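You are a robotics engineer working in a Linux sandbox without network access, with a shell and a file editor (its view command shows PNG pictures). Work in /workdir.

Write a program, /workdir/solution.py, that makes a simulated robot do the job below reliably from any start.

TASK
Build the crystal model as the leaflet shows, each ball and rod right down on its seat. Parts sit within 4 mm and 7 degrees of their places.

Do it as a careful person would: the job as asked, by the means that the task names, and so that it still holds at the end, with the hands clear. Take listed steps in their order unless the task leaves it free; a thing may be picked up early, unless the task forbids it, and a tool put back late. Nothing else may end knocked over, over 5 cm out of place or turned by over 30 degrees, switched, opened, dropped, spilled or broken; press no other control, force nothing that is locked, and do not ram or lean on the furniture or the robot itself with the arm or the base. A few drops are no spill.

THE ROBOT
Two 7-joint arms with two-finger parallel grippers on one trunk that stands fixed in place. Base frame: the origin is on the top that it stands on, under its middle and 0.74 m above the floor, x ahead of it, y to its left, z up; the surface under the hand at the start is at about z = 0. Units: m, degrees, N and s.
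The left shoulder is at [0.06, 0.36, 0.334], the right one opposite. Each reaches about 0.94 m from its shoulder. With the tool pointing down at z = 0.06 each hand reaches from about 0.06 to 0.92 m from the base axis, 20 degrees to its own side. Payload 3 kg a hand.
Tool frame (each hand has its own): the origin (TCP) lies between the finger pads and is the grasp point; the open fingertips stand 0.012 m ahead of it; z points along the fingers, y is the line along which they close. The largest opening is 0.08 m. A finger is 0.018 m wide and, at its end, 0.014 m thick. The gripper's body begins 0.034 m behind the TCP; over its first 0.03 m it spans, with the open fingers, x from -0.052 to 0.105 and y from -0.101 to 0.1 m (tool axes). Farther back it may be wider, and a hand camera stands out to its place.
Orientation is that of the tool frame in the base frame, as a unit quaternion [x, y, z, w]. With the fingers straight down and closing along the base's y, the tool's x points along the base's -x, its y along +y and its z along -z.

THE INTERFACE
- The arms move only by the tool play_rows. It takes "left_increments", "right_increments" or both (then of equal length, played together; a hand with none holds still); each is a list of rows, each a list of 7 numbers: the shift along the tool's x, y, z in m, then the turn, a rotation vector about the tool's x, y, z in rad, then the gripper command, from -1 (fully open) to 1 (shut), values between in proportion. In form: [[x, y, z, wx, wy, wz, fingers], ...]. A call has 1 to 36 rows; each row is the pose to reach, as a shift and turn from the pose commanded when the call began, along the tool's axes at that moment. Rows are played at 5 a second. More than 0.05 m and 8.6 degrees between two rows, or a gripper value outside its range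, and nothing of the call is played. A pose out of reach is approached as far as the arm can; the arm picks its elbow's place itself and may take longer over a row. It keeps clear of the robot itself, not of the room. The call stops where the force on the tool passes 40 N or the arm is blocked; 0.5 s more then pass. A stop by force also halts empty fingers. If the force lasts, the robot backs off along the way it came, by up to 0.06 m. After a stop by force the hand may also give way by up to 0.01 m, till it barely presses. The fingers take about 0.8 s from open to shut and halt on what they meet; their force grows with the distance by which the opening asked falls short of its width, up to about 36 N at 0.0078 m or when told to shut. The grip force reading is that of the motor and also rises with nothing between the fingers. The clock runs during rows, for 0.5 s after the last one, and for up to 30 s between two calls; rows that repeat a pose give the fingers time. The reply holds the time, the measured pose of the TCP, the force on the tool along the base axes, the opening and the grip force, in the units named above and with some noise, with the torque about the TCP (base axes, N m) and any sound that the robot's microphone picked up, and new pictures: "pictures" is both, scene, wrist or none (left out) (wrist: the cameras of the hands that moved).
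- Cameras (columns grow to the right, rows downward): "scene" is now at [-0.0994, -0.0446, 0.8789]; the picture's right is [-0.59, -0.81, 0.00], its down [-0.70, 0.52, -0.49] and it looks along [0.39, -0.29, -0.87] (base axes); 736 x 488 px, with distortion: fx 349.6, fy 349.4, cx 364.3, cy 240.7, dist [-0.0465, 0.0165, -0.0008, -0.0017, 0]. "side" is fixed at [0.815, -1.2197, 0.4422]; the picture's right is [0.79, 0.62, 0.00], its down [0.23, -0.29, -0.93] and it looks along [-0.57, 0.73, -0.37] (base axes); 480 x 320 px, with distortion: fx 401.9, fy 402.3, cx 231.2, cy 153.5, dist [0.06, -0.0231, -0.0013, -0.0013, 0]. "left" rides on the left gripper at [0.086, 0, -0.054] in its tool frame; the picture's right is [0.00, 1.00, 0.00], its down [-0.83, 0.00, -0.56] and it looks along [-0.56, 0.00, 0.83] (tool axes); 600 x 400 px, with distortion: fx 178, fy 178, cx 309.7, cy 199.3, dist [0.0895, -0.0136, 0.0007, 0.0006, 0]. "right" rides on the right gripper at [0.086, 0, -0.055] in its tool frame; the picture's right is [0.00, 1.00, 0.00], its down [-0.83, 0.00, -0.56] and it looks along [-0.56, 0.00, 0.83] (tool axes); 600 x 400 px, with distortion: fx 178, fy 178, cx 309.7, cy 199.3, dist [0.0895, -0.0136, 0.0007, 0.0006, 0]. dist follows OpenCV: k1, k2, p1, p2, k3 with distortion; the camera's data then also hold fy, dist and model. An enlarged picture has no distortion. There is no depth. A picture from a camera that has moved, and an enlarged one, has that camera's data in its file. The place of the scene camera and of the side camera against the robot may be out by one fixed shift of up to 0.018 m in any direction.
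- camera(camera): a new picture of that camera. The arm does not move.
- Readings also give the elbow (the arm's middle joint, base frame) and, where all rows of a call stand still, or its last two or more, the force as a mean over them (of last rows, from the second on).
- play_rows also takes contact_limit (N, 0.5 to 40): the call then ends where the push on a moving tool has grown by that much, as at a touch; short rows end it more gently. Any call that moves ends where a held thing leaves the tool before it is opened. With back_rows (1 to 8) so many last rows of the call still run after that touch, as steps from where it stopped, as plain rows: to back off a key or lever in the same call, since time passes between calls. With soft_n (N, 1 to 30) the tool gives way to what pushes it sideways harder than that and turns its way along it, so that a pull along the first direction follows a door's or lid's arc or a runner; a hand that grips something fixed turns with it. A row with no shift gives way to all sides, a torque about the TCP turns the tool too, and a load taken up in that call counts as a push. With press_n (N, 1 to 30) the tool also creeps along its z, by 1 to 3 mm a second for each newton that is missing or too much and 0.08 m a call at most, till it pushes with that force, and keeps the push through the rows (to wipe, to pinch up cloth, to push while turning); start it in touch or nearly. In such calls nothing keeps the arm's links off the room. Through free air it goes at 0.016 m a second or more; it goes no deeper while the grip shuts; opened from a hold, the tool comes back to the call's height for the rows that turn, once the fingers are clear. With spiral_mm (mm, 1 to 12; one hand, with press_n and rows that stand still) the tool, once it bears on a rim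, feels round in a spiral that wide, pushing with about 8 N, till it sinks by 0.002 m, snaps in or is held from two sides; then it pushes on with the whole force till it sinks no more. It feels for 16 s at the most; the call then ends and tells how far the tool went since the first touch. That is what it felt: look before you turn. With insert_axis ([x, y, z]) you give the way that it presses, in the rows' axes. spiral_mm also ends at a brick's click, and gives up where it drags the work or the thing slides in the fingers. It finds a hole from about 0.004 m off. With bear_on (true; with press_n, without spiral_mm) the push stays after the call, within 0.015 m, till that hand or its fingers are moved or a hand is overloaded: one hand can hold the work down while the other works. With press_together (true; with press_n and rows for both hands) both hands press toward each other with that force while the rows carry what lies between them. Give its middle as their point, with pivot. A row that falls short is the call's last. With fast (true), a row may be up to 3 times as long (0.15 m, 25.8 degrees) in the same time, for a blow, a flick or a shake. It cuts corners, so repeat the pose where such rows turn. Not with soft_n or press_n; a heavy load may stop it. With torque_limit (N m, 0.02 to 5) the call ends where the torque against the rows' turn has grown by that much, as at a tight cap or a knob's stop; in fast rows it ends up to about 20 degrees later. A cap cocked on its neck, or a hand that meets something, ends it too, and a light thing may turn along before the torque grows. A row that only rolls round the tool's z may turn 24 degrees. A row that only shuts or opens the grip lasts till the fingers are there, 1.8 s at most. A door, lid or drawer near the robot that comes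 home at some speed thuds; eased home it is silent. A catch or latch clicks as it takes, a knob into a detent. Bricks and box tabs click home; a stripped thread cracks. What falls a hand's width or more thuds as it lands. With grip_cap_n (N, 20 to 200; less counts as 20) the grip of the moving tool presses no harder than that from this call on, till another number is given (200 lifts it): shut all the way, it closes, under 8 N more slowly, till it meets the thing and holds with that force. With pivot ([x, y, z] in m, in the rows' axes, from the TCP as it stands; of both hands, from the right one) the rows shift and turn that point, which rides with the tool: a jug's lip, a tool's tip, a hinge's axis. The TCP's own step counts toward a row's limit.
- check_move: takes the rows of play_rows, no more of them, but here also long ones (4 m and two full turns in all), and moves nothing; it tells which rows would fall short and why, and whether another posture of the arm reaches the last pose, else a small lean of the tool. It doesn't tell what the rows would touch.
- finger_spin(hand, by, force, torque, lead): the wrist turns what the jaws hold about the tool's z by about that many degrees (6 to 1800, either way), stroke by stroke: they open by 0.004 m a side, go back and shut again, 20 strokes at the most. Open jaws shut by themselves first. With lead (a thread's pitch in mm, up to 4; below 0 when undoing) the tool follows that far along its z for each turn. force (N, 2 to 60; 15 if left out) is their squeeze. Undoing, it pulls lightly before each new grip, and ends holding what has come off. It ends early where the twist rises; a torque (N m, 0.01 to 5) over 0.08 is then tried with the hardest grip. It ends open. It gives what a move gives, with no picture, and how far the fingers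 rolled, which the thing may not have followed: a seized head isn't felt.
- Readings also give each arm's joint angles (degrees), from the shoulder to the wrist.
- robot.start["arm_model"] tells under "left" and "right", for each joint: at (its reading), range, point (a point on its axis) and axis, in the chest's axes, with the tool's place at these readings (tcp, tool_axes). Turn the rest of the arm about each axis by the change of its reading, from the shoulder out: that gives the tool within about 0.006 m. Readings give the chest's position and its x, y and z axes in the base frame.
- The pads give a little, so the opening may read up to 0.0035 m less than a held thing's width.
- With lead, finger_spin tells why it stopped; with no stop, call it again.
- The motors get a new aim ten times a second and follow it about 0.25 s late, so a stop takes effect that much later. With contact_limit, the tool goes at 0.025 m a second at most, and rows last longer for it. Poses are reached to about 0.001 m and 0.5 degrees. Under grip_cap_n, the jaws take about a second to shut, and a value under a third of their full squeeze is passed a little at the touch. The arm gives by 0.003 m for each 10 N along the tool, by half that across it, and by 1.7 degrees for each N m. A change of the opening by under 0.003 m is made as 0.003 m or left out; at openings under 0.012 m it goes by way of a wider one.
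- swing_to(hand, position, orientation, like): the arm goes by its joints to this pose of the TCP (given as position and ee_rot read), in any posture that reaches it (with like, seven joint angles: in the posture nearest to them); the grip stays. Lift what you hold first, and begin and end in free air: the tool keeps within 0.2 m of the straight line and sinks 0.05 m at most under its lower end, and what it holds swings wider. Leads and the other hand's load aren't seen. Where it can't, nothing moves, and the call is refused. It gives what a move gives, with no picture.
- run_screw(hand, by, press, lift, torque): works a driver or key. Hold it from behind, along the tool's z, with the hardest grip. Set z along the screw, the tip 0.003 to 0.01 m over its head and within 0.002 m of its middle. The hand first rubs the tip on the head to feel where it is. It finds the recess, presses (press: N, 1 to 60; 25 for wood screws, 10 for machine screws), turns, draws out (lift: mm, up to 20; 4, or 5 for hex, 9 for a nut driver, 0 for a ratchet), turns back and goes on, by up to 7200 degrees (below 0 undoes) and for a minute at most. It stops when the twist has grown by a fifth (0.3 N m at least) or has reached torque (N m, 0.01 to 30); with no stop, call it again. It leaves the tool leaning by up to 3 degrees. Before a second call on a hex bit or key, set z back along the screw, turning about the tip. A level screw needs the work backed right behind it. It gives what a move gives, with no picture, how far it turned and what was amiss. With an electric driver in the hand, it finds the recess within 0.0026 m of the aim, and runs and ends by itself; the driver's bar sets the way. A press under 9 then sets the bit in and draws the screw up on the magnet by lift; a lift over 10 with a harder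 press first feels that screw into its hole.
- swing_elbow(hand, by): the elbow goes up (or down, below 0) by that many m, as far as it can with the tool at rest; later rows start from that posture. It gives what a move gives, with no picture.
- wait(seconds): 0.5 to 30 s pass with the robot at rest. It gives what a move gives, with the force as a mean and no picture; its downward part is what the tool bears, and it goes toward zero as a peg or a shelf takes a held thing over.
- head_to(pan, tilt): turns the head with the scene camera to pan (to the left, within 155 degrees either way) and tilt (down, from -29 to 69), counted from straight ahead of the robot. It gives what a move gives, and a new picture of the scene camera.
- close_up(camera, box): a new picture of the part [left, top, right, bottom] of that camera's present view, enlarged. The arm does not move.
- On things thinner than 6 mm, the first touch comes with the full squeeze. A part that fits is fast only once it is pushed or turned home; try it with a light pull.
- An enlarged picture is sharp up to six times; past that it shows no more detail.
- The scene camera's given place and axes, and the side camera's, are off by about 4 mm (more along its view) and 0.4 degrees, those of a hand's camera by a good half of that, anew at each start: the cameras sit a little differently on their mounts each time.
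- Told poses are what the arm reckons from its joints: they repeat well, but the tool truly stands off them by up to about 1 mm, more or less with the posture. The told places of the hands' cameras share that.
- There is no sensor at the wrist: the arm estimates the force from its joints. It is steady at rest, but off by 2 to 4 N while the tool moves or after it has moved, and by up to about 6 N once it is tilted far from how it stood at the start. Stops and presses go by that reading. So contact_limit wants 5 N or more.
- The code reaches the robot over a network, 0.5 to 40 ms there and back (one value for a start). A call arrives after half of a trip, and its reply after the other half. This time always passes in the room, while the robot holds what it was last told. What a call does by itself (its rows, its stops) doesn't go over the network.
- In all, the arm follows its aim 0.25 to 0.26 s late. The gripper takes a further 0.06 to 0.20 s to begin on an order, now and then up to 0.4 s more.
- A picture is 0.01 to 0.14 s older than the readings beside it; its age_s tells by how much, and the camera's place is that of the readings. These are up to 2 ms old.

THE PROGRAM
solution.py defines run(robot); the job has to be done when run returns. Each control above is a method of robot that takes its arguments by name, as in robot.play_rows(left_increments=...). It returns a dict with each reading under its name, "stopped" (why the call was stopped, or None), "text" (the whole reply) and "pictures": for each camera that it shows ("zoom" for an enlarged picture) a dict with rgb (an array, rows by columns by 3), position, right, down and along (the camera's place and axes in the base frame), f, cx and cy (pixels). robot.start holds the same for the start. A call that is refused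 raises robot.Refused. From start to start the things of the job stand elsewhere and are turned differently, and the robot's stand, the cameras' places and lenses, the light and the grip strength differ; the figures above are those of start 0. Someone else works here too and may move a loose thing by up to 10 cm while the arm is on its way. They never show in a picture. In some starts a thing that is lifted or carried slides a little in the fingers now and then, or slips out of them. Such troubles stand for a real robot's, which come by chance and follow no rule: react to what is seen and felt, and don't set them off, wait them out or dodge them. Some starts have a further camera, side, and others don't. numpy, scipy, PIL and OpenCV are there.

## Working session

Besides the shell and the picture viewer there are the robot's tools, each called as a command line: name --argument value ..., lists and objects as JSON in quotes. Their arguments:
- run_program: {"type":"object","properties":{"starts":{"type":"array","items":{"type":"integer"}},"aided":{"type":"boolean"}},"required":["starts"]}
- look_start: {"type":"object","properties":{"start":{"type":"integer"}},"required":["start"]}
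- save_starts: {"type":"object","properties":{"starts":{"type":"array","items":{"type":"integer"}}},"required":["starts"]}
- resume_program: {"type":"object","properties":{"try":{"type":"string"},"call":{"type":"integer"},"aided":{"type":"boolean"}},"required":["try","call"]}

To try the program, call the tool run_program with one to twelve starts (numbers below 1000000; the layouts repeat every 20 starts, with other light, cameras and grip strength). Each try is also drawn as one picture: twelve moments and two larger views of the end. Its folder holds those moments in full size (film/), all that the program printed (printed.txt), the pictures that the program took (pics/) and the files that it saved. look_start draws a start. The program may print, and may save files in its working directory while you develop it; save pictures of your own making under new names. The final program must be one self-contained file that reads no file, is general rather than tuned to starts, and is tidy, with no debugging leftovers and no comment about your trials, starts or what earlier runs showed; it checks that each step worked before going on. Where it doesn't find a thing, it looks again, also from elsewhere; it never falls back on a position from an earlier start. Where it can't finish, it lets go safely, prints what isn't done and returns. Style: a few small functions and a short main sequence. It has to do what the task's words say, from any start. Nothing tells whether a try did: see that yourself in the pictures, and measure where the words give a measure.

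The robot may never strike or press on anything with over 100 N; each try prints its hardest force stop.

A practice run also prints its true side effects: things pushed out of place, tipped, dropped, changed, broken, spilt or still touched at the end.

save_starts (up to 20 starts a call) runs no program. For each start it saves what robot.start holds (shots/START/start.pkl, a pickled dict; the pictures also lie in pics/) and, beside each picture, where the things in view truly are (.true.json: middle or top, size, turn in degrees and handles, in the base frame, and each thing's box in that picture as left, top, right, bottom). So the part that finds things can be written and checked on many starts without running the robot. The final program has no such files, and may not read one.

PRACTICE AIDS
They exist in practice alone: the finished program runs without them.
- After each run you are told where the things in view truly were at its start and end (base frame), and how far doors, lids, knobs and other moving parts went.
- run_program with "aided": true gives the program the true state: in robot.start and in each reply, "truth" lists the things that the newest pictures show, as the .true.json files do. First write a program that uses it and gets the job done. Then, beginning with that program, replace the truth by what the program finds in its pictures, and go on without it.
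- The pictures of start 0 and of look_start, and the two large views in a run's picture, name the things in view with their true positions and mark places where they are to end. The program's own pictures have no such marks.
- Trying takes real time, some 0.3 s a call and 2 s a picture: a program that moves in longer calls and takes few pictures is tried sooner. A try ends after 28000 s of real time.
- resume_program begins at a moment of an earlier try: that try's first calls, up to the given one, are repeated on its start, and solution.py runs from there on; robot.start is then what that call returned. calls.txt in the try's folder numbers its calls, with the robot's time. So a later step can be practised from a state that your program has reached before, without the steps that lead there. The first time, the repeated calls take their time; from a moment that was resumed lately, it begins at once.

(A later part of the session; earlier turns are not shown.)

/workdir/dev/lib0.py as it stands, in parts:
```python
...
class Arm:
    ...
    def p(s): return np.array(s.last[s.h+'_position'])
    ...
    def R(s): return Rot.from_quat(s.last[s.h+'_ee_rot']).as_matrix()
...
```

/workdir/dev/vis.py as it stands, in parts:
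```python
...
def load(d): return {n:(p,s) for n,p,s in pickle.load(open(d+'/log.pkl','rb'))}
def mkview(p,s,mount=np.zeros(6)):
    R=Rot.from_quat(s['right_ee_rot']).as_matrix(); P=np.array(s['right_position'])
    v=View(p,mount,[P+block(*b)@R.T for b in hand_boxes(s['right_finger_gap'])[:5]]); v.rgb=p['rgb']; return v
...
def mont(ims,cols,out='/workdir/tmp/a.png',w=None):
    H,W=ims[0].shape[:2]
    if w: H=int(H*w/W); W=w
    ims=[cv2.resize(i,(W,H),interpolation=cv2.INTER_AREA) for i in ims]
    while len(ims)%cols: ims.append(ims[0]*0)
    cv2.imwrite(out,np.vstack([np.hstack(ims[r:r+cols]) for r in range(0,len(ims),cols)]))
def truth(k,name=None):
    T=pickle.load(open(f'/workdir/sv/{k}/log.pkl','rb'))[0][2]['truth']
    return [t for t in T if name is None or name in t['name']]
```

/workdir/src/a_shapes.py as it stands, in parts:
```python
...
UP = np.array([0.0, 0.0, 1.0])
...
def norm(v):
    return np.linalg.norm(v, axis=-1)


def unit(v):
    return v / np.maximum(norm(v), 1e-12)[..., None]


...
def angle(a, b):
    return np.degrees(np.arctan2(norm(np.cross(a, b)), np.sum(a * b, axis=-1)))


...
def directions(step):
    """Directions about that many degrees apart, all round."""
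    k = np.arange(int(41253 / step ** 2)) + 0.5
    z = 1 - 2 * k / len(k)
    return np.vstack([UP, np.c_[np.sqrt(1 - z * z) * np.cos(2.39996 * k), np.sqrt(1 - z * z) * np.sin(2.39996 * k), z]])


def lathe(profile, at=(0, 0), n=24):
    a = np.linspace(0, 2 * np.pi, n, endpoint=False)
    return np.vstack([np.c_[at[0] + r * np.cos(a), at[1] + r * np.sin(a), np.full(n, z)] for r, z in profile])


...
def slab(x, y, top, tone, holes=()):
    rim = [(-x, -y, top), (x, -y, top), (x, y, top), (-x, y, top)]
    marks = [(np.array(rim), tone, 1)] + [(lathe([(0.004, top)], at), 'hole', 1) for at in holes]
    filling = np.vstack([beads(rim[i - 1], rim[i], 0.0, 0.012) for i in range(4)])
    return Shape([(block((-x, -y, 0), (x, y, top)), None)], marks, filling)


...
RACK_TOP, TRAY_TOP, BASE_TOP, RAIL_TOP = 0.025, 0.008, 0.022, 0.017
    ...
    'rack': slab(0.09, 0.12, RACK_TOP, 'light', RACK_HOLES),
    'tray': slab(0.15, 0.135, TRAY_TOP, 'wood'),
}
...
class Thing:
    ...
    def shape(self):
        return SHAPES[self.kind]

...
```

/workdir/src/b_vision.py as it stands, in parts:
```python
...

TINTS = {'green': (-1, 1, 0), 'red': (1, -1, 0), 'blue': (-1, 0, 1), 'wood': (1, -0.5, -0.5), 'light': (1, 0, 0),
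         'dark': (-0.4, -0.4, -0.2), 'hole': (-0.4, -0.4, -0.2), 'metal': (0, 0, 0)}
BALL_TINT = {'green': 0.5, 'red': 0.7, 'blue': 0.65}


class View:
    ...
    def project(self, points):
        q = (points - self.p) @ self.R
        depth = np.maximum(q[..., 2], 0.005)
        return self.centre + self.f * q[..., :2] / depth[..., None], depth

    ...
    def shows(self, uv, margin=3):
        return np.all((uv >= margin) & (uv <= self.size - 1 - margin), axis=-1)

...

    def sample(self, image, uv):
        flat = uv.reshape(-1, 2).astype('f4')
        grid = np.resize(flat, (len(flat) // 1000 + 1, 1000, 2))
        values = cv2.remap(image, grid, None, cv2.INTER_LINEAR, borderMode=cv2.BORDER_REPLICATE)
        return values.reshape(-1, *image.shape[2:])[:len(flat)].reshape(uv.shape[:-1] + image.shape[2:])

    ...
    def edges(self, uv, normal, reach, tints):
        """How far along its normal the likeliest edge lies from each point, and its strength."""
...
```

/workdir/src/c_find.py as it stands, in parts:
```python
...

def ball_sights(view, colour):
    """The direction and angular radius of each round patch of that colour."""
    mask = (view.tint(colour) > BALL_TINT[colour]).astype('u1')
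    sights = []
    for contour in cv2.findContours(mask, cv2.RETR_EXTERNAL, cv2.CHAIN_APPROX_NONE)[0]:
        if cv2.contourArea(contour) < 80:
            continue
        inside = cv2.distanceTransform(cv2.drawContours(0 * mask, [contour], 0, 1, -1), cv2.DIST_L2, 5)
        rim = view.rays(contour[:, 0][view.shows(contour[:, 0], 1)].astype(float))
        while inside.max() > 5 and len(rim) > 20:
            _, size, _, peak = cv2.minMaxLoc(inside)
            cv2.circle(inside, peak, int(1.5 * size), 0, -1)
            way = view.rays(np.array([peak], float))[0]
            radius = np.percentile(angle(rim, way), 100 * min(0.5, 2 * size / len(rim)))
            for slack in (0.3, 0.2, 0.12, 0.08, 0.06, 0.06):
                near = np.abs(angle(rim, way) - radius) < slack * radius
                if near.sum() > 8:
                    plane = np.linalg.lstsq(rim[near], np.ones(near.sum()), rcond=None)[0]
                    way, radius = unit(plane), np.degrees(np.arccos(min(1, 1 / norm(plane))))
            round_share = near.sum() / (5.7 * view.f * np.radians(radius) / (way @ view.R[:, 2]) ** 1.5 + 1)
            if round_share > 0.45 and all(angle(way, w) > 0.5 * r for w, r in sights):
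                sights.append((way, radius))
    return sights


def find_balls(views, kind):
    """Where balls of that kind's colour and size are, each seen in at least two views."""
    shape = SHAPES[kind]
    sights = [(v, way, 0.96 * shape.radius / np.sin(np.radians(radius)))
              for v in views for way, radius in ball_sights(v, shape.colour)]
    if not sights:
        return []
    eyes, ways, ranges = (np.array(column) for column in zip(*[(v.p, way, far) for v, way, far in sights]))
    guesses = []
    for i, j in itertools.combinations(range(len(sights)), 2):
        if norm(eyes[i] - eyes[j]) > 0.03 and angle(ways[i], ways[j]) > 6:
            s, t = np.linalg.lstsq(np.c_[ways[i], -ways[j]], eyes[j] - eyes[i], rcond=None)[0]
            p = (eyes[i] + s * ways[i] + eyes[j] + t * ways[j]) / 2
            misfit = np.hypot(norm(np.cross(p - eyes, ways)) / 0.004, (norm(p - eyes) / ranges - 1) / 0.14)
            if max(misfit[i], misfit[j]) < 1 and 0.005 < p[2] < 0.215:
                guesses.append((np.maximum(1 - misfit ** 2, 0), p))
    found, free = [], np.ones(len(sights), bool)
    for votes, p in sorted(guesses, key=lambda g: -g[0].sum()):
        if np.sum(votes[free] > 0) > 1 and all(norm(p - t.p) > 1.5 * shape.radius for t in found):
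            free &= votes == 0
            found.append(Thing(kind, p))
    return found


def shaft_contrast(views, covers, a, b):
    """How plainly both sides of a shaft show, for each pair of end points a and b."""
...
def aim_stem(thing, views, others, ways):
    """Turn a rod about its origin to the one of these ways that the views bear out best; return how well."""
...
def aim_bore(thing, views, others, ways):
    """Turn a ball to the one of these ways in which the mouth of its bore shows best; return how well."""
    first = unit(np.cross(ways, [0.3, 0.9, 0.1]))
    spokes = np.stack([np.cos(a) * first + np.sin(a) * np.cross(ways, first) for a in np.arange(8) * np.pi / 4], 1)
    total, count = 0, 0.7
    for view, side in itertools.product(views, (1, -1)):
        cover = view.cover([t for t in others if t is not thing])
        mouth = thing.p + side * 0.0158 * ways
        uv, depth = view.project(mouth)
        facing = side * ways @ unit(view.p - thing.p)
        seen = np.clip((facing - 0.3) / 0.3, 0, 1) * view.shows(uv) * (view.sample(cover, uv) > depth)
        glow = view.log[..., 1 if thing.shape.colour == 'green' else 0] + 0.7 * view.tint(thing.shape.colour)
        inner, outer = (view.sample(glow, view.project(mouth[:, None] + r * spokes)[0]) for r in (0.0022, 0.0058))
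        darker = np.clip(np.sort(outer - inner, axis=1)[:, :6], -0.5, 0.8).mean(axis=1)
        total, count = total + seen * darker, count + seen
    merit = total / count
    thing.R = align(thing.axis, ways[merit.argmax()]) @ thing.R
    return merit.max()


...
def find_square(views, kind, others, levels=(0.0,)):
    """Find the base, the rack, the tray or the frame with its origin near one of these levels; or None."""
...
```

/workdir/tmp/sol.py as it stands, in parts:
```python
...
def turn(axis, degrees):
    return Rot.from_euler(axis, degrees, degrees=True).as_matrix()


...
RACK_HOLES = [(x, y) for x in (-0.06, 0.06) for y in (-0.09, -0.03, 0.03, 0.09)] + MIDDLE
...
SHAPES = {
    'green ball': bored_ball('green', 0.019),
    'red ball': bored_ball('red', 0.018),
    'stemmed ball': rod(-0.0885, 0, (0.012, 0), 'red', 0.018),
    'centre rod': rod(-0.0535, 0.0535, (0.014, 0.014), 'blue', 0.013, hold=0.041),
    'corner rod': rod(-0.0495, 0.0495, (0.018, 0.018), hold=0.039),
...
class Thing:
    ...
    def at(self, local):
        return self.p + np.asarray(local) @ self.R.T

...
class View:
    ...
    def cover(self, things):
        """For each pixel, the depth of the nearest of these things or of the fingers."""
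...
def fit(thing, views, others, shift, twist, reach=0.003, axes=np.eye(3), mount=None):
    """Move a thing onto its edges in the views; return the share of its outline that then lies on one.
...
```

View /workdir/tmp/a.png

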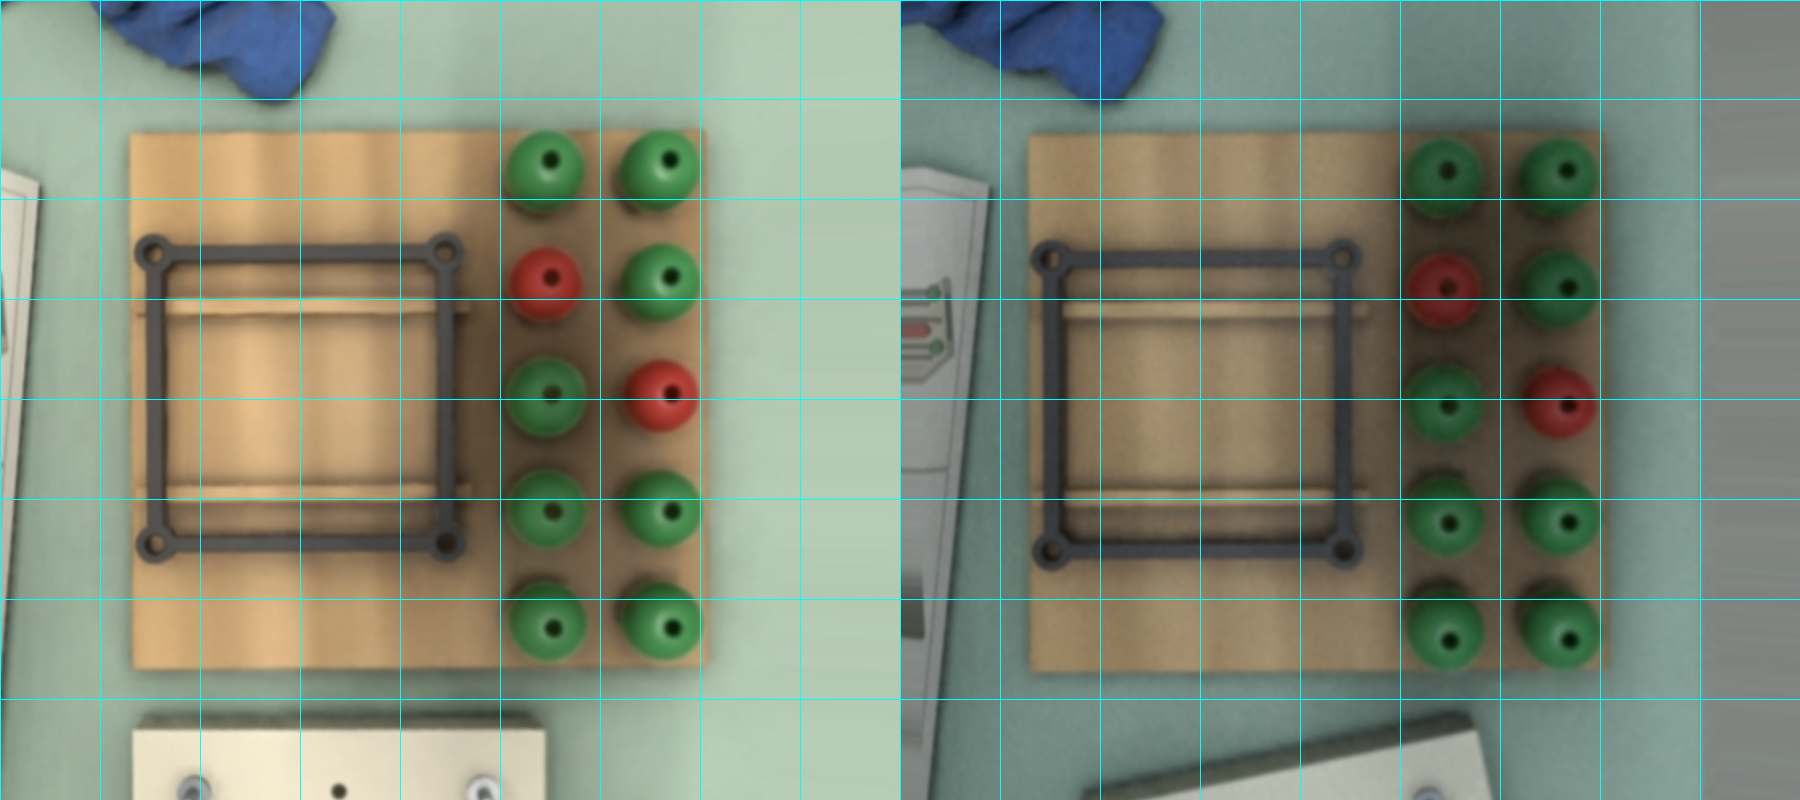

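```bash
cd /workdir && python3 - <<'E'
import re
s=open('src/a_shapes.py').read()
s=s.replace("slab(0.15, 0.135, TRAY_TOP","slab(0.145, 0.135, TRAY_TOP")
s=s.replace('''def lathe(''','''def spokes(ways, n):
    """n directions square to each of these ways."""
    first = unit(np.cross(ways, [0.3, 0.9, 0.1]))
    return np.stack([np.cos(a) * first + np.sin(a) * np.cross(ways, first) for a in np.arange(n) * 2 * np.pi / n], -2)


def lathe(''',1)
open('src/a_shapes.py','w').write(s)
s=open('src/b_vision.py').read()
s=s.replace("""TINTS = {'green': (-1, 1, 0), 'red': (1, -1, 0), 'blue': (-1, 0, 1), 'wood': (1, -0.5, -0.5), 'light': (1, 0, 0),
         'dark': (-0.4, -0.4, -0.2), 'hole': (-0.4, -0.4, -0.2), 'metal': (0, 0, 0)}
BALL_TINT = {'green': 0.5, 'red': 0.7, 'blue': 0.65}
""","""# Weights of log red, green and blue that give more on a surface of that tone than beside it.
TINTS = {'green': (-0.5, 1, -0.5), 'red': (1, -1, 0), 'blue': (-0.5, -0.5, 1), 'wood': (1, -0.5, -0.5),
         'light': (1, 0, 0), 'dark': (-0.4, -0.4, -0.2), 'metal': (0, 0, 0)}
CHROMA = {'green': (-0.6, -0.42), 'red': (1.0, -0.08), 'blue': (-0.35, 0.53)}      # log red/green, log blue/green
""")
s=s.replace('''    def sample(self''','''    def patches(self, colour):
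        chroma = self.log[..., ::2] - self.log[..., 1:2] + [0, 0.08]
        a, b = np.array(CHROMA[colour]) / norm(np.array(CHROMA[colour])) ** 2
        return (chroma @ [a, b] - 0.6 * np.abs(chroma @ [-b, a]) > 0.48).astype('u1')

    def sample(self''')
open('src/b_vision.py','w').write(s)
s=open('src/a_shapes.py').read().replace("'hole'","'dark'"); open('src/a_shapes.py','w').write(s)
s=open('src/c_find.py').read()
i=s.index('def ball_sights'); j=s.index('def find_balls')
s=s[:i]+'''def cone_through(rays, way, radius, slacks):
    """Refine a cone (axis, half angle) on the rays that lie near it; also tell which those are."""
    for slack in slacks:
        near = np.abs(angle(rays, way) - radius) < slack * radius
        if near.sum() > 8:
            plane = np.linalg.lstsq(rays[near], np.ones(near.sum()), rcond=None)[0]
            way, radius = unit(plane), np.degrees(np.arccos(min(1 - 1e-9, 1 / norm(plane))))
    return way, radius, near


def ball_sights(view, colour):
    """The direction and angular radius of each round patch of that colour."""
    mask, sights = view.patches(colour), []
    for contour in cv2.findContours(mask, cv2.RETR_EXTERNAL, cv2.CHAIN_APPROX_NONE)[0]:
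        if cv2.contourArea(contour) < 50:
            continue
        rim = view.rays(contour[:, 0].astype(float))
        filled = cv2.convexHull(contour) if colour == 'blue' else contour
        inside = cv2.distanceTransform(cv2.drawContours(0 * mask, [filled], 0, 1, -1), cv2.DIST_L2, 5)
        while inside.max() > max(4, 0.04 * np.sqrt(cv2.contourArea(contour))):
            _, size, _, peak = cv2.minMaxLoc(inside)
            cv2.circle(inside, peak, int(1.5 * size), 0, -1)
            way = view.rays(np.array([peak], float))[0]
            radius = np.percentile(angle(rim, way), 100 * min(0.7, 3 * size / len(rim)))
            way, radius, _ = cone_through(rim, way, radius, (0.3, 0.2, 0.12, 0.08))
            uv = view.project(view.p + way + np.tan(np.radians(1.05 * radius)) * spokes(way, 48))[0]
            normal = unit(np.roll(uv, 1, axis=0) - np.roll(uv, -1, axis=0))[:, ::-1] * [1, -1]
            normal *= np.sign(np.sum(normal * (uv - uv.mean(axis=0))))
            offset, strength = view.edges(uv, normal, max(2, 0.15 * size), np.tile(TINTS[colour], (48, 1)))
            rays = view.rays((uv + offset[:, None] * normal)[view.shows(uv) & (strength > 0.25)])
            way, radius, near = cone_through(rays, way, 1.05 * radius, (0.15, 0.08, 0.05, 0.04))
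            if near.sum() > 22 and all(angle(way, w) > 0.5 * r for w, r in sights):
                sights.append((way, radius))
    return sights


'''+s[j:]
s=s.replace("0.96 * shape.radius","shape.radius").replace("/ 0.14)","/ 0.11)")
s=s.replace("""    first = unit(np.cross(ways, [0.3, 0.9, 0.1]))
    spokes = np.stack([np.cos(a) * first + np.sin(a) * np.cross(ways, first) for a in np.arange(8) * np.pi / 4], 1)
    total, count = 0, 0.7
""","""    total, count, around = 0, 0.7, spokes(ways, 8)
""").replace("r * spokes)","r * around)")
open('src/c_find.py','w').write(s)
E
cat > tmp/t3.py <<'E'
import sys; sys.path.insert(0,'dev')
from vis import *
MS=pickle.load(open('tmp/ms.pkl','rb'))
W=directions(3)
for k in range(20):
    L=load(f'sv/{k}'); m=MS[k]
    views=[mkview(*L[n],m) for n in ('s0','s1','s2','o0','o1','w1')]
    t=time.time()
    balls=[b for kind in('green ball','red ball','centre rod') for b in find_balls(views,kind)]
    t1=time.time()
    T=truth(k)
    err=[min(np.linalg.norm(b.p-t['centre']) for b in balls) for t in T if t['name'] in('green ball','red ball')]
    out=[]
    for b in balls:
        o=''
        if b.kind!='centre rod':
            s=aim_bore(b,views,balls,W[W[:,2]>=0]); o+=f'{b.kind[0]}{s:.2f}/{angle(b.axis,UP):.0f}'
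        if b.kind!='green ball':
            c=Thing('stemmed ball' if b.kind=='red ball' else b.kind,b.p)
            s=aim_stem(c,views,[x for x in balls if x is not b],W[(b.p[2]-c.shape.foot*W[:,2]>-0.003)&(W[:,2]>-.2)]); o+=f'S{s:.2f}/{angle(c.axis,UP):.0f}'
        out.append(o)
    print(k,[sum(b.kind==x for b in balls) for x in('green ball','red ball','centre rod')],f'{max(err)*1e3:.1f}',*out,f'{t1-t:.1f} {time.time()-t1:.1f}')
E
python3 tmp/t3.py
```

```text
0 [8, 6, 0] 1.7 g0.52/2 g0.55/4 g0.48/2 g0.55/5 g0.49/1 g0.54/3 g0.55/3 g0.50/4 r0.04/15S0.65/0 r0.04/22S0.56/14 r0.05/17S0.45/13 r0.03/10S0.52/0 r0.40/3S0.22/80 r0.37/3S0.32/94 0.3 1.2
1 [8, 5, 1] 1.6 g0.56/0 g0.56/1 g0.56/2 g0.54/1 g0.49/2 g0.53/2 g0.49/2 g0.50/1 r0.04/12S0.60/0 r0.04/10S0.58/0 r0.04/17S0.46/8 r0.42/2S0.20/78 r0.39/1S0.28/96 S0.52/0 0.2 1.2
2 [5, 4, 1] 76.5 g0.59/1 g0.56/0 g0.55/2 g0.50/0 g0.56/1 r0.05/11S0.64/0 r0.04/7S0.66/0 r0.05/21S0.41/3 r0.04/11S0.52/0 S0.51/0 0.2 0.8
3 [8, 5, 1] 52.8 g0.51/3 g0.49/0 g0.51/6 g0.46/0 g0.49/0 g0.50/4 g0.44/0 g0.49/1 r0.04/11S0.60/0 r0.31/2S0.23/94 r0.04/19S0.36/1 r0.03/14S0.50/0 r0.03/24S0.27/81 S0.49/0 0.2 1.0
4 [5, 6, 1] 71.4 g0.38/3 g0.34/3 g0.38/1 g0.28/8 g0.36/3 r0.04/10S0.63/0 r0.02/9S0.51/2 r0.05/20S0.40/7 r0.03/30S0.21/2 r0.26/3S0.28/72 r0.25/1S0.27/92 S0.52/0 0.2 1.0
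5 [6, 6, 1] 53.1 g0.57/1 g0.56/5 g0.54/2 g0.54/1 g0.57/1 g0.54/0 r0.04/3S0.67/0 r0.05/25S0.35/3 r0.05/7S0.54/0 r0.04/17S0.37/0 r0.43/1S0.26/98 r0.40/1S0.26/79 S0.57/0 0.3 1.1
6 [8, 6, 1] 1.4 g0.57/0 g0.57/0 g0.54/3 g0.58/0 g0.57/0 g0.54/0 g0.51/0 g0.51/0 r0.38/2S0.27/97 r0.04/9S0.66/0 r0.03/16S0.54/0 r0.03/30S0.38/9 r0.41/1S0.23/79 r0.02/27S0.30/3 S0.53/0 0.3 1.3
7 [8, 6, 1] 3.5 g0.50/0 g0.47/0 g0.52/1 g0.53/1 g0.50/1 g0.29/1 g0.30/1 g0.34/1 r0.09/16S0.70/0 r0.07/5S0.73/0 r0.05/22S0.35/16 r0.05/15S0.53/1 r0.34/1S0.27/101 r0.19/3S0.20/84 S0.53/1 0.2 1.2
8 [6, 5, 1] 55.1 g0.55/3 g0.55/2 g0.58/4 g0.58/0 g0.55/3 g0.38/3 r0.04/15S0.62/0 r0.03/1S0.67/0 r0.03/22S0.51/0 r0.03/27S0.34/15 r0.38/1S0.27/99 S0.52/1 0.3 1.0
9 [8, 6, 1] 2.7 g0.58/0 g0.52/0 g0.56/1 g0.55/0 g0.49/1 g0.51/0 g0.48/1 g0.49/0 r0.04/20S0.42/9 r0.04/3S0.48/0 r0.32/0S0.25/93 r0.03/27S0.29/57 r0.03/12S0.61/0 r0.39/1S0.24/77 S0.54/0 0.2 1.3
10 [8, 6, 1] 5.4 g0.57/3 g0.58/3 g0.58/1 g0.57/0 g0.60/1 g0.51/5 g0.40/0 g0.40/0 r0.03/5S0.70/0 r0.04/7S0.60/1 r0.41/3S0.25/76 r0.42/0S0.29/94 r0.02/15S0.54/1 r0.02/27S0.32/3 S0.50/1 0.3 1.3
11 [8, 6, 1] 2.4 g0.54/3 g0.52/3 g0.54/3 g0.56/1 g0.55/0 g0.36/3 g0.36/3 g0.39/3 r0.03/3S0.72/0 r0.04/11S0.66/0 r0.04/14S0.50/0 r0.04/9S0.52/0 r0.36/3S0.29/76 r0.35/1S0.28/83 S0.52/0 0.2 1.3
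12 [8, 6, 1] 2.3 g0.50/59 g0.60/0 g0.61/0 g0.62/0 g0.53/3 g0.60/1 g0.54/3 g0.52/3 r0.04/8S0.69/0 r0.03/11S0.54/0 r0.04/15S0.35/0 r0.38/3S0.29/92 r0.05/17S0.46/63 r0.43/0S0.21/83 S0.57/0 0.2 1.2
13 [8, 6, 1] 1.4 g0.55/3 g0.60/1 g0.59/1 g0.60/0 g0.61/0 g0.51/2 g0.61/1 g0.53/1 r0.04/4S0.65/0 r0.40/3S0.28/94 r0.44/1S0.22/93 r0.04/19S0.39/7 r0.03/22S0.29/11 r0.03/10S0.55/0 S0.54/0 0.2 1.3
14 [8, 5, 1] 2.5 g0.43/1 g0.47/0 g0.42/0 g0.47/3 g0.50/3 g0.47/1 g0.46/3 g0.27/3 r0.32/2S0.28/88 r0.38/1S0.22/81 r0.03/1S0.63/0 r0.04/6S0.50/0 r0.01/24S0.44/1 S0.51/1 0.2 1.2
15 [8, 6, 1] 4.0 g0.46/1 g0.42/3 g0.48/1 g0.50/2 g0.48/0 g0.50/0 g0.43/0 g0.43/1 r0.02/12S0.64/0 r0.02/14S0.49/0 r0.03/24S0.27/3 r0.05/23S0.52/0 r0.40/4S0.23/74 r0.32/1S0.28/88 S0.53/0 0.3 1.3
16 [7, 6, 1] 53.3 g0.54/3 g0.50/3 g0.48/1 g0.46/2 g0.46/0 g0.44/3 g0.47/4 r0.03/12S0.64/0 r0.04/9S0.59/2 r0.04/27S0.39/0 r0.38/1S0.27/88 r0.31/3S0.24/85 r0.07/24S0.49/81 S0.52/1 0.2 1.2
17 [8, 6, 1] 1.8 g0.45/3 g0.53/3 g0.48/3 g0.50/3 g0.48/3 g0.43/4 g0.47/3 g0.41/5 r0.03/5S0.62/0 r0.04/10S0.48/2 r0.36/4S0.27/92 r0.04/23S0.35/0 r0.04/19S0.32/10 r0.36/4S0.25/97 S0.52/0 0.3 1.3
18 [8, 6, 1] 2.3 g0.54/1 g0.53/1 g0.57/1 g0.55/1 g0.58/1 g0.34/2 g0.35/1 g0.40/1 r0.04/13S0.67/0 r0.04/3S0.70/0 r0.03/12S0.41/4 r0.02/19S0.28/28 r0.35/5S0.29/75 r0.38/1S0.26/90 S0.51/0 0.3 1.3
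19 [8, 6, 0] 2.3 g0.49/0 g0.58/1 g0.57/0 g0.59/0 g0.61/0 g0.59/2 g0.50/3 g0.52/1 r0.04/8S0.64/0 r0.39/0S0.21/91 r0.05/8S0.58/2 r0.06/15S0.49/0 r0.05/23S0.54/14 r0.37/4S0.30/92 0.2 1.1
```

```bash
cd /workdir && cat > tmp/t4.py <<'E'
import sys; sys.path.insert(0,'dev')
from vis import *
MS=pickle.load(open('tmp/ms.pkl','rb')); ims=[]
for k,n in ((2,'s0'),(2,'o1'),(4,'s0'),(4,'o1'),(8,'s0'),(5,'o1')):
    L=load(f'sv/{k}'); v=mkview(*L[n],MS[k])
    im=cv2.resize(v.rgb[...,::-1].copy(),None,fx=2,fy=2,interpolation=cv2.INTER_CUBIC)
    for c in ('green','red'):
      for ct in cv2.findContours(v.patches(c),cv2.RETR_EXTERNAL,cv2.CHAIN_APPROX_NONE)[0]: cv2.polylines(im,[(ct*2).astype('i4')],True,(0,255,255))
      for w,r in ball_sights(v,c):
        uv=v.project(v.p+w+np.tan(np.radians(r))*spokes(w,24))[0]*2+.5
        for q in uv: cv2.circle(im,tuple(np.round(q).astype(int)),1,(255,0,255),-1)
    ims.append(im[300:,250:1100])
mont(ims,2)
E
python3 tmp/t4.py
```

```text
(no output)
```

View /workdir/tmp/a.png

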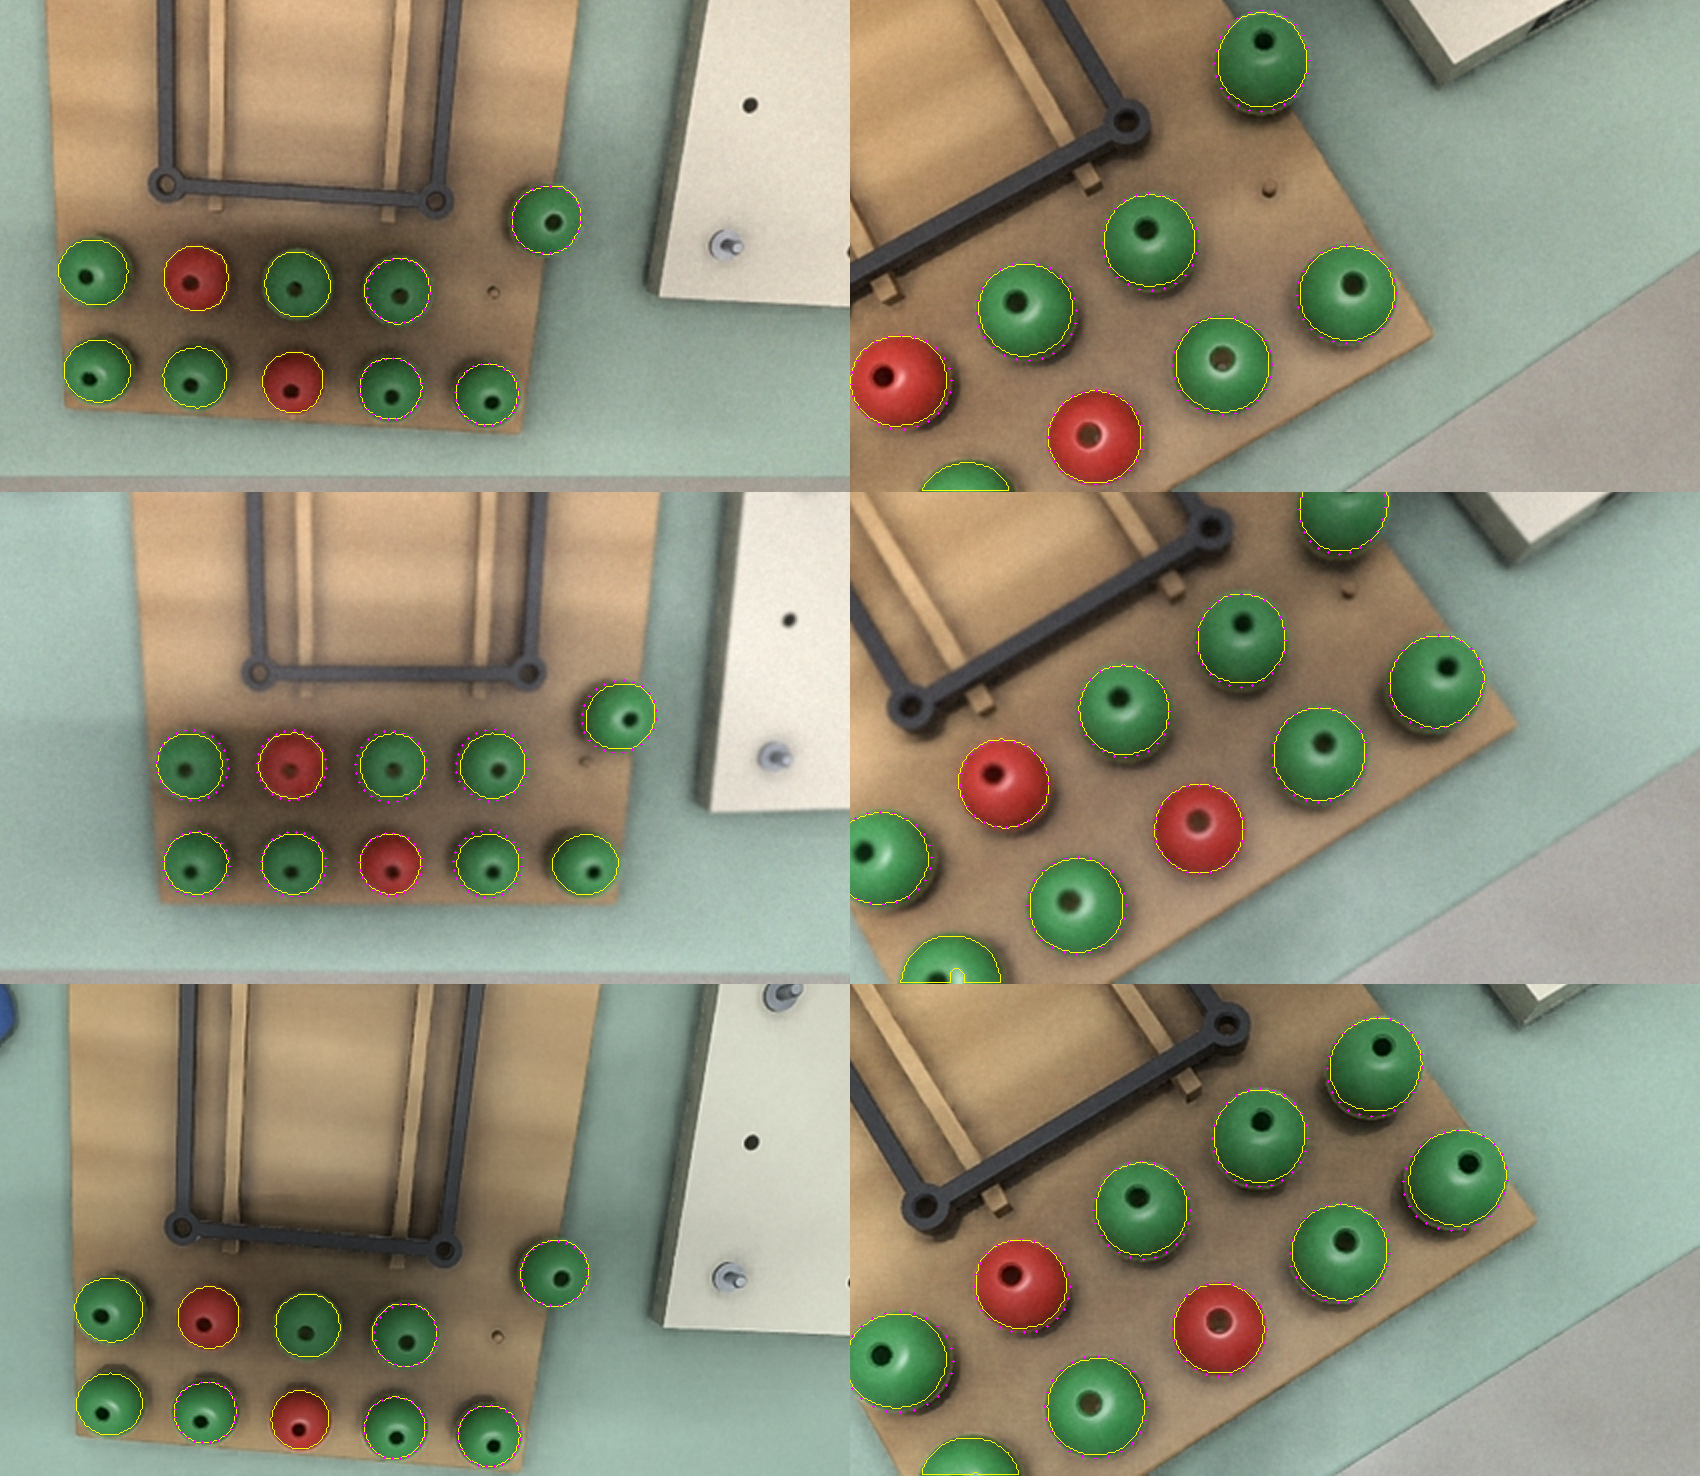

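```bash
cd /workdir && python3 - <<'E'
s=open('src/c_find.py').read()
i=s.index('def cone_through'); j=s.index('def find_balls')
s=s[:i]+'''def ball_sights(view, colour):
    """The direction and angular radius of each round patch of that colour."""
    mask, sights = view.patches(colour), []
    for contour in cv2.findContours(mask, cv2.RETR_EXTERNAL, cv2.CHAIN_APPROX_NONE)[0]:
        area, rim = cv2.contourArea(contour), view.rays(contour[view.shows(contour, 1)].astype(float))
        if area < 50 or len(rim) < 20:
            continue
        filled = cv2.convexHull(contour) if colour == 'blue' else contour
        inside = cv2.distanceTransform(cv2.drawContours(0 * mask, [filled], 0, 1, -1), cv2.DIST_L2, 5)
        while inside.max() > max(4, 0.1 * np.sqrt(area)):
            _, size, _, peak = cv2.minMaxLoc(inside)
            cv2.circle(inside, peak, int(1.5 * size), 0, -1)
            way = view.rays(np.array([peak], float))[0]
            radius = np.percentile(angle(rim, way), 100 * min(0.7, 3 * size / len(rim)))
            for slack in (0.3, 0.2, 0.12, 0.08, 0.07, 0.07):
                near = np.abs(angle(rim, way) - radius) < slack * radius
                if near.sum() > 8:
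                    plane = np.linalg.lstsq(rim[near], np.ones(near.sum()), rcond=None)[0]
                    way, radius = unit(plane), np.degrees(np.arccos(min(1 - 1e-9, 1 / norm(plane))))
            sectors = np.unique(np.argmax(rim[near] @ spokes(way, 24).T, axis=1))
            if len(sectors) > 11 and all(angle(way, w) > 0.5 * r for w, r in sights):
                sights.append((way, radius))
    return sights


'''+s[j:]
s=s.replace("(v, way, shape.radius /","(v, way, 0.95 * shape.radius /").replace("/ 0.11)","/ 0.13)")
open('src/c_find.py','w').write(s)
E
python3 tmp/t3.py | cut -c1-24; cat > tmp/t6.py <<'E'
import sys; sys.path.insert(0,'dev')
from vis import *
MS=pickle.load(open('tmp/ms.pkl','rb')); D={}
for k in range(20):
    L=load(f'sv/{k}'); m=MS[k]
    views=[mkview(*L[n],m) for n in ('s0','s1','s2','o0','o1','w1')]
    for kind in('green ball','red ball','centre rod'):
        B=find_balls(views,kind)
        for i,v in enumerate(views):
            for w,r in ball_sights(v,SHAPES[kind].colour):
                if not B: continue
                b=min(B,key=lambda b:angle(b.p-v.p,w)); a=angle(b.p-v.p,w)
                if a<r/2: D.setdefault((kind,i==5),[]).append((SHAPES[kind].radius/np.sin(np.radians(r))/norm(b.p-v.p),np.radians(a)*norm(b.p-v.p)*1e3))
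                else: D.setdefault((kind,'false'),[]).append((k,i))
for k,x in D.items(): x=np.array(x); print(k,len(x),np.percentile(x[:,0],[1,10,50,90,99]),np.percentile(x[:,1],[50,90,99]))
E
python3 tmp/t6.py
```

```text
0 [8, 6, 0] 2.6 g0.55/0 
1 [8, 6, 1] 2.6 g0.55/0 
2 [7, 6, 1] 53.3 g0.58/0
3 [8, 6, 1] 2.7 g0.53/2 
4 [8, 6, 1] 5.3 g0.43/0 
5 [7, 6, 1] 53.1 g0.55/0
6 [8, 6, 1] 2.6 g0.51/3 
7 [6, 6, 1] 56.2 g0.52/2
8 [8, 6, 1] 4.9 g0.59/0 
9 [8, 6, 1] 2.9 g0.51/2 
10 [6, 6, 1] 55.8 g0.60/
11 [6, 6, 1] 54.7 g0.55/
12 [8, 6, 0] 3.3 g0.50/5
13 [8, 6, 0] 1.7 g0.59/1
14 [7, 6, 1] 53.6 g0.47/
15 [8, 6, 1] 4.6 g0.47/3
16 [8, 6, 1] 4.1 g0.47/0
17 [8, 6, 1] 3.2 g0.50/3
18 [8, 6, 1] 3.5 g0.56/0
19 [8, 6, 0] 3.3 g0.48/3
('green ball', False) 402 [1.0406 1.0657 1.1016 1.1494 1.1932] [0.4601 1.1101 1.8329]
('green ball', True) 133 [1.0405 1.0789 1.1573 1.2387 1.2912] [0.6221 1.3012 1.9835]
('red ball', False) 293 [1.0214 1.0548 1.0835 1.1156 1.1531] [0.4231 0.873  1.3653]
('red ball', True) 113 [1.0062 1.0735 1.1317 1.195  1.2725] [0.4969 1.1003 1.5991]
('centre rod', False) 37 [1.083  1.0957 1.1373 1.1791 1.1896] [0.287  0.7425 0.927 ]
('centre rod', True) 10 [1.1544 1.2001 1.2544 1.3988 1.4363] [1.4108 1.5731 1.6531]
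('green ball', 'false') 18 [ 2.   4.1 10.  11.9 14. ] [2.5 5.  5. ]
('centre rod', 'false') 6 [ 3.15  4.5  11.5  17.5  17.95] [5. 5. 5.]
```

```bash
cd /workdir && python3 - <<'E'
s=open('src/c_find.py').read()
s=s.replace("""                sights.append((way, radius))
    return sights""","""                sights.append((way, 1.04 * radius + np.degrees(1 / view.f)))      # a ball's rim mirrors its surroundings
    return sights""")
s=s.replace("(v, way, 0.95 * shape.radius /","(v, way, shape.radius /").replace("/ 0.13)","/ 0.11)")
s=s.replace("guesses.append((np.maximum(1 - misfit ** 2, 0), p))","guesses.append((np.maximum(1 - misfit ** 2, 0), p, [i, j]))")
s=s.replace("for votes, p in sorted","for votes, p, pair in sorted").replace("np.sum(votes[free] > 0) > 1 and","free[pair].all() and")
open('src/c_find.py','w').write(s)
E
cat > tmp/t7.py <<'E'
import sys; sys.path.insert(0,'dev')
from vis import *
MS=pickle.load(open('tmp/ms.pkl','rb'))
for k in range(20):
    L=load(f'sv/{k}'); m=MS[k]
    views=[mkview(*L[n],m) for n in ('s0','s1','s2','o0','o1','w1')]
    balls=[b for kind in('green ball','red ball','centre rod') for b in find_balls(views,kind)]
    rack=find_square(views,'rack',balls)[0]
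    if rack.R[0,0]<0: rack.R=rack.R@turn('z',180)
    cov=[v.cover(balls) for v in views]
    P=rack.at([(x,y,0.0745) for x,y in RACK_HOLES[:4]+[(-.06,0),(-.06,.06),(0,.06),(0,-.06),(-.03,.09)]])
    c=shaft_contrast(views,cov,P-.0495*UP,P+.0495*UP)
    sh=[]
    for p in P:
        t=Thing('corner rod',p.copy()); sh.append(fit(t,views,balls,(.001,.001,.001),.3,.002))
    print(k,[sum(b.kind==x for b in balls) for x in('green ball','red ball','centre rod')],c.round(2),np.round(sh,2))
E
python3 tmp/t7.py
```

```text
0 [8, 6, 1] [0.63 0.61 0.6  0.59 0.11 0.25 0.03 0.04 0.04] [0.63 0.76 0.84 0.72 0.03 0.25 0.07 0.03 0.12]
1 [8, 6, 1] [0.65 0.6  0.6  0.67 0.14 0.2  0.04 0.05 0.04] [0.76 0.76 0.87 0.83 0.19 0.13 0.02 0.13 0.19]
2 [8, 6, 1] [0.69 0.71 0.59 0.65 0.16 0.11 0.   0.12 0.03] [0.75 0.84 0.82 0.84 0.22 0.19 0.   0.22 0.13]
3 [8, 6, 1] [0.66 0.57 0.56 0.63 0.25 0.19 0.06 0.06 0.02] [0.7  0.73 0.68 0.69 0.12 0.15 0.08 0.03 0.02]
4 [8, 6, 1] [0.65 0.62 0.55 0.58 0.2  0.09 0.01 0.05 0.04] [0.68 0.67 0.65 0.59 0.21 0.13 0.06 0.1  0.18]
5 [8, 6, 1] [0.68 0.64 0.58 0.58 0.18 0.07 0.01 0.04 0.06] [0.83 0.8  0.82 0.8  0.25 0.12 0.09 0.07 0.15]
6 [8, 6, 1] [0.7  0.59 0.57 0.67 0.16 0.09 0.02 0.06 0.05] [0.78 0.84 0.82 0.85 0.27 0.15 0.07 0.08 0.14]
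7 [8, 6, 1] [0.68 0.61 0.62 0.65 0.41 0.33 0.06 0.08 0.04] [0.71 0.74 0.72 0.84 0.2  0.24 0.04 0.05 0.07]
8 [8, 6, 1] [0.69 0.67 0.53 0.62 0.12 0.14 0.   0.09 0.04] [0.74 0.86 0.79 0.89 0.16 0.07 0.01 0.14 0.04]
9 [8, 6, 1] [0.66 0.61 0.59 0.62 0.15 0.13 0.02 0.06 0.04] [0.76 0.83 0.79 0.7  0.25 0.24 0.1  0.03 0.05]
10 [8, 6, 1] [0.73 0.71 0.54 0.63 0.2  0.23 0.   0.05 0.02] [0.76 0.83 0.83 0.85 0.13 0.14 0.01 0.06 0.06]
11 [8, 6, 1] [0.72 0.66 0.63 0.66 0.45 0.32 0.03 0.09 0.02] [0.76 0.76 0.76 0.84 0.35 0.25 0.02 0.04 0.06]
12 [8, 6, 1] [0.71 0.66 0.58 0.65 0.13 0.08 0.01 0.05 0.03] [0.86 0.81 0.84 0.87 0.32 0.08 0.08 0.05 0.15]
13 [8, 6, 1] [0.71 0.56 0.58 0.68 0.28 0.21 0.06 0.06 0.03] [0.82 0.85 0.83 0.86 0.13 0.21 0.08 0.03 0.03]
14 [8, 6, 1] [0.67 0.68 0.61 0.63 0.19 0.09 0.   0.09 0.03] [0.57 0.62 0.73 0.68 0.21 0.13 0.   0.14 0.07]
15 [8, 6, 1] [0.61 0.62 0.56 0.59 0.18 0.12 0.   0.04 0.05] [0.66 0.72 0.71 0.67 0.12 0.15 0.06 0.08 0.15]
16 [7, 6, 1] [0.68 0.64 0.61 0.68 0.26 0.18 0.   0.08 0.05] [0.75 0.78 0.79 0.78 0.31 0.14 0.01 0.07 0.13]
17 [8, 6, 1] [0.63 0.62 0.55 0.63 0.21 0.13 0.01 0.06 0.06] [0.77 0.81 0.72 0.66 0.19 0.14 0.08 0.09 0.13]
18 [8, 6, 1] [0.73 0.65 0.6  0.6  0.14 0.18 0.   0.09 0.04] [0.84 0.83 0.8  0.86 0.24 0.23 0.   0.06 0.04]
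19 [8, 6, 1] [0.66 0.63 0.62 0.62 0.18 0.2  0.06 0.04 0.07] [0.79 0.84 0.86 0.83 0.12 0.27 0.11 0.05 0.18]
```

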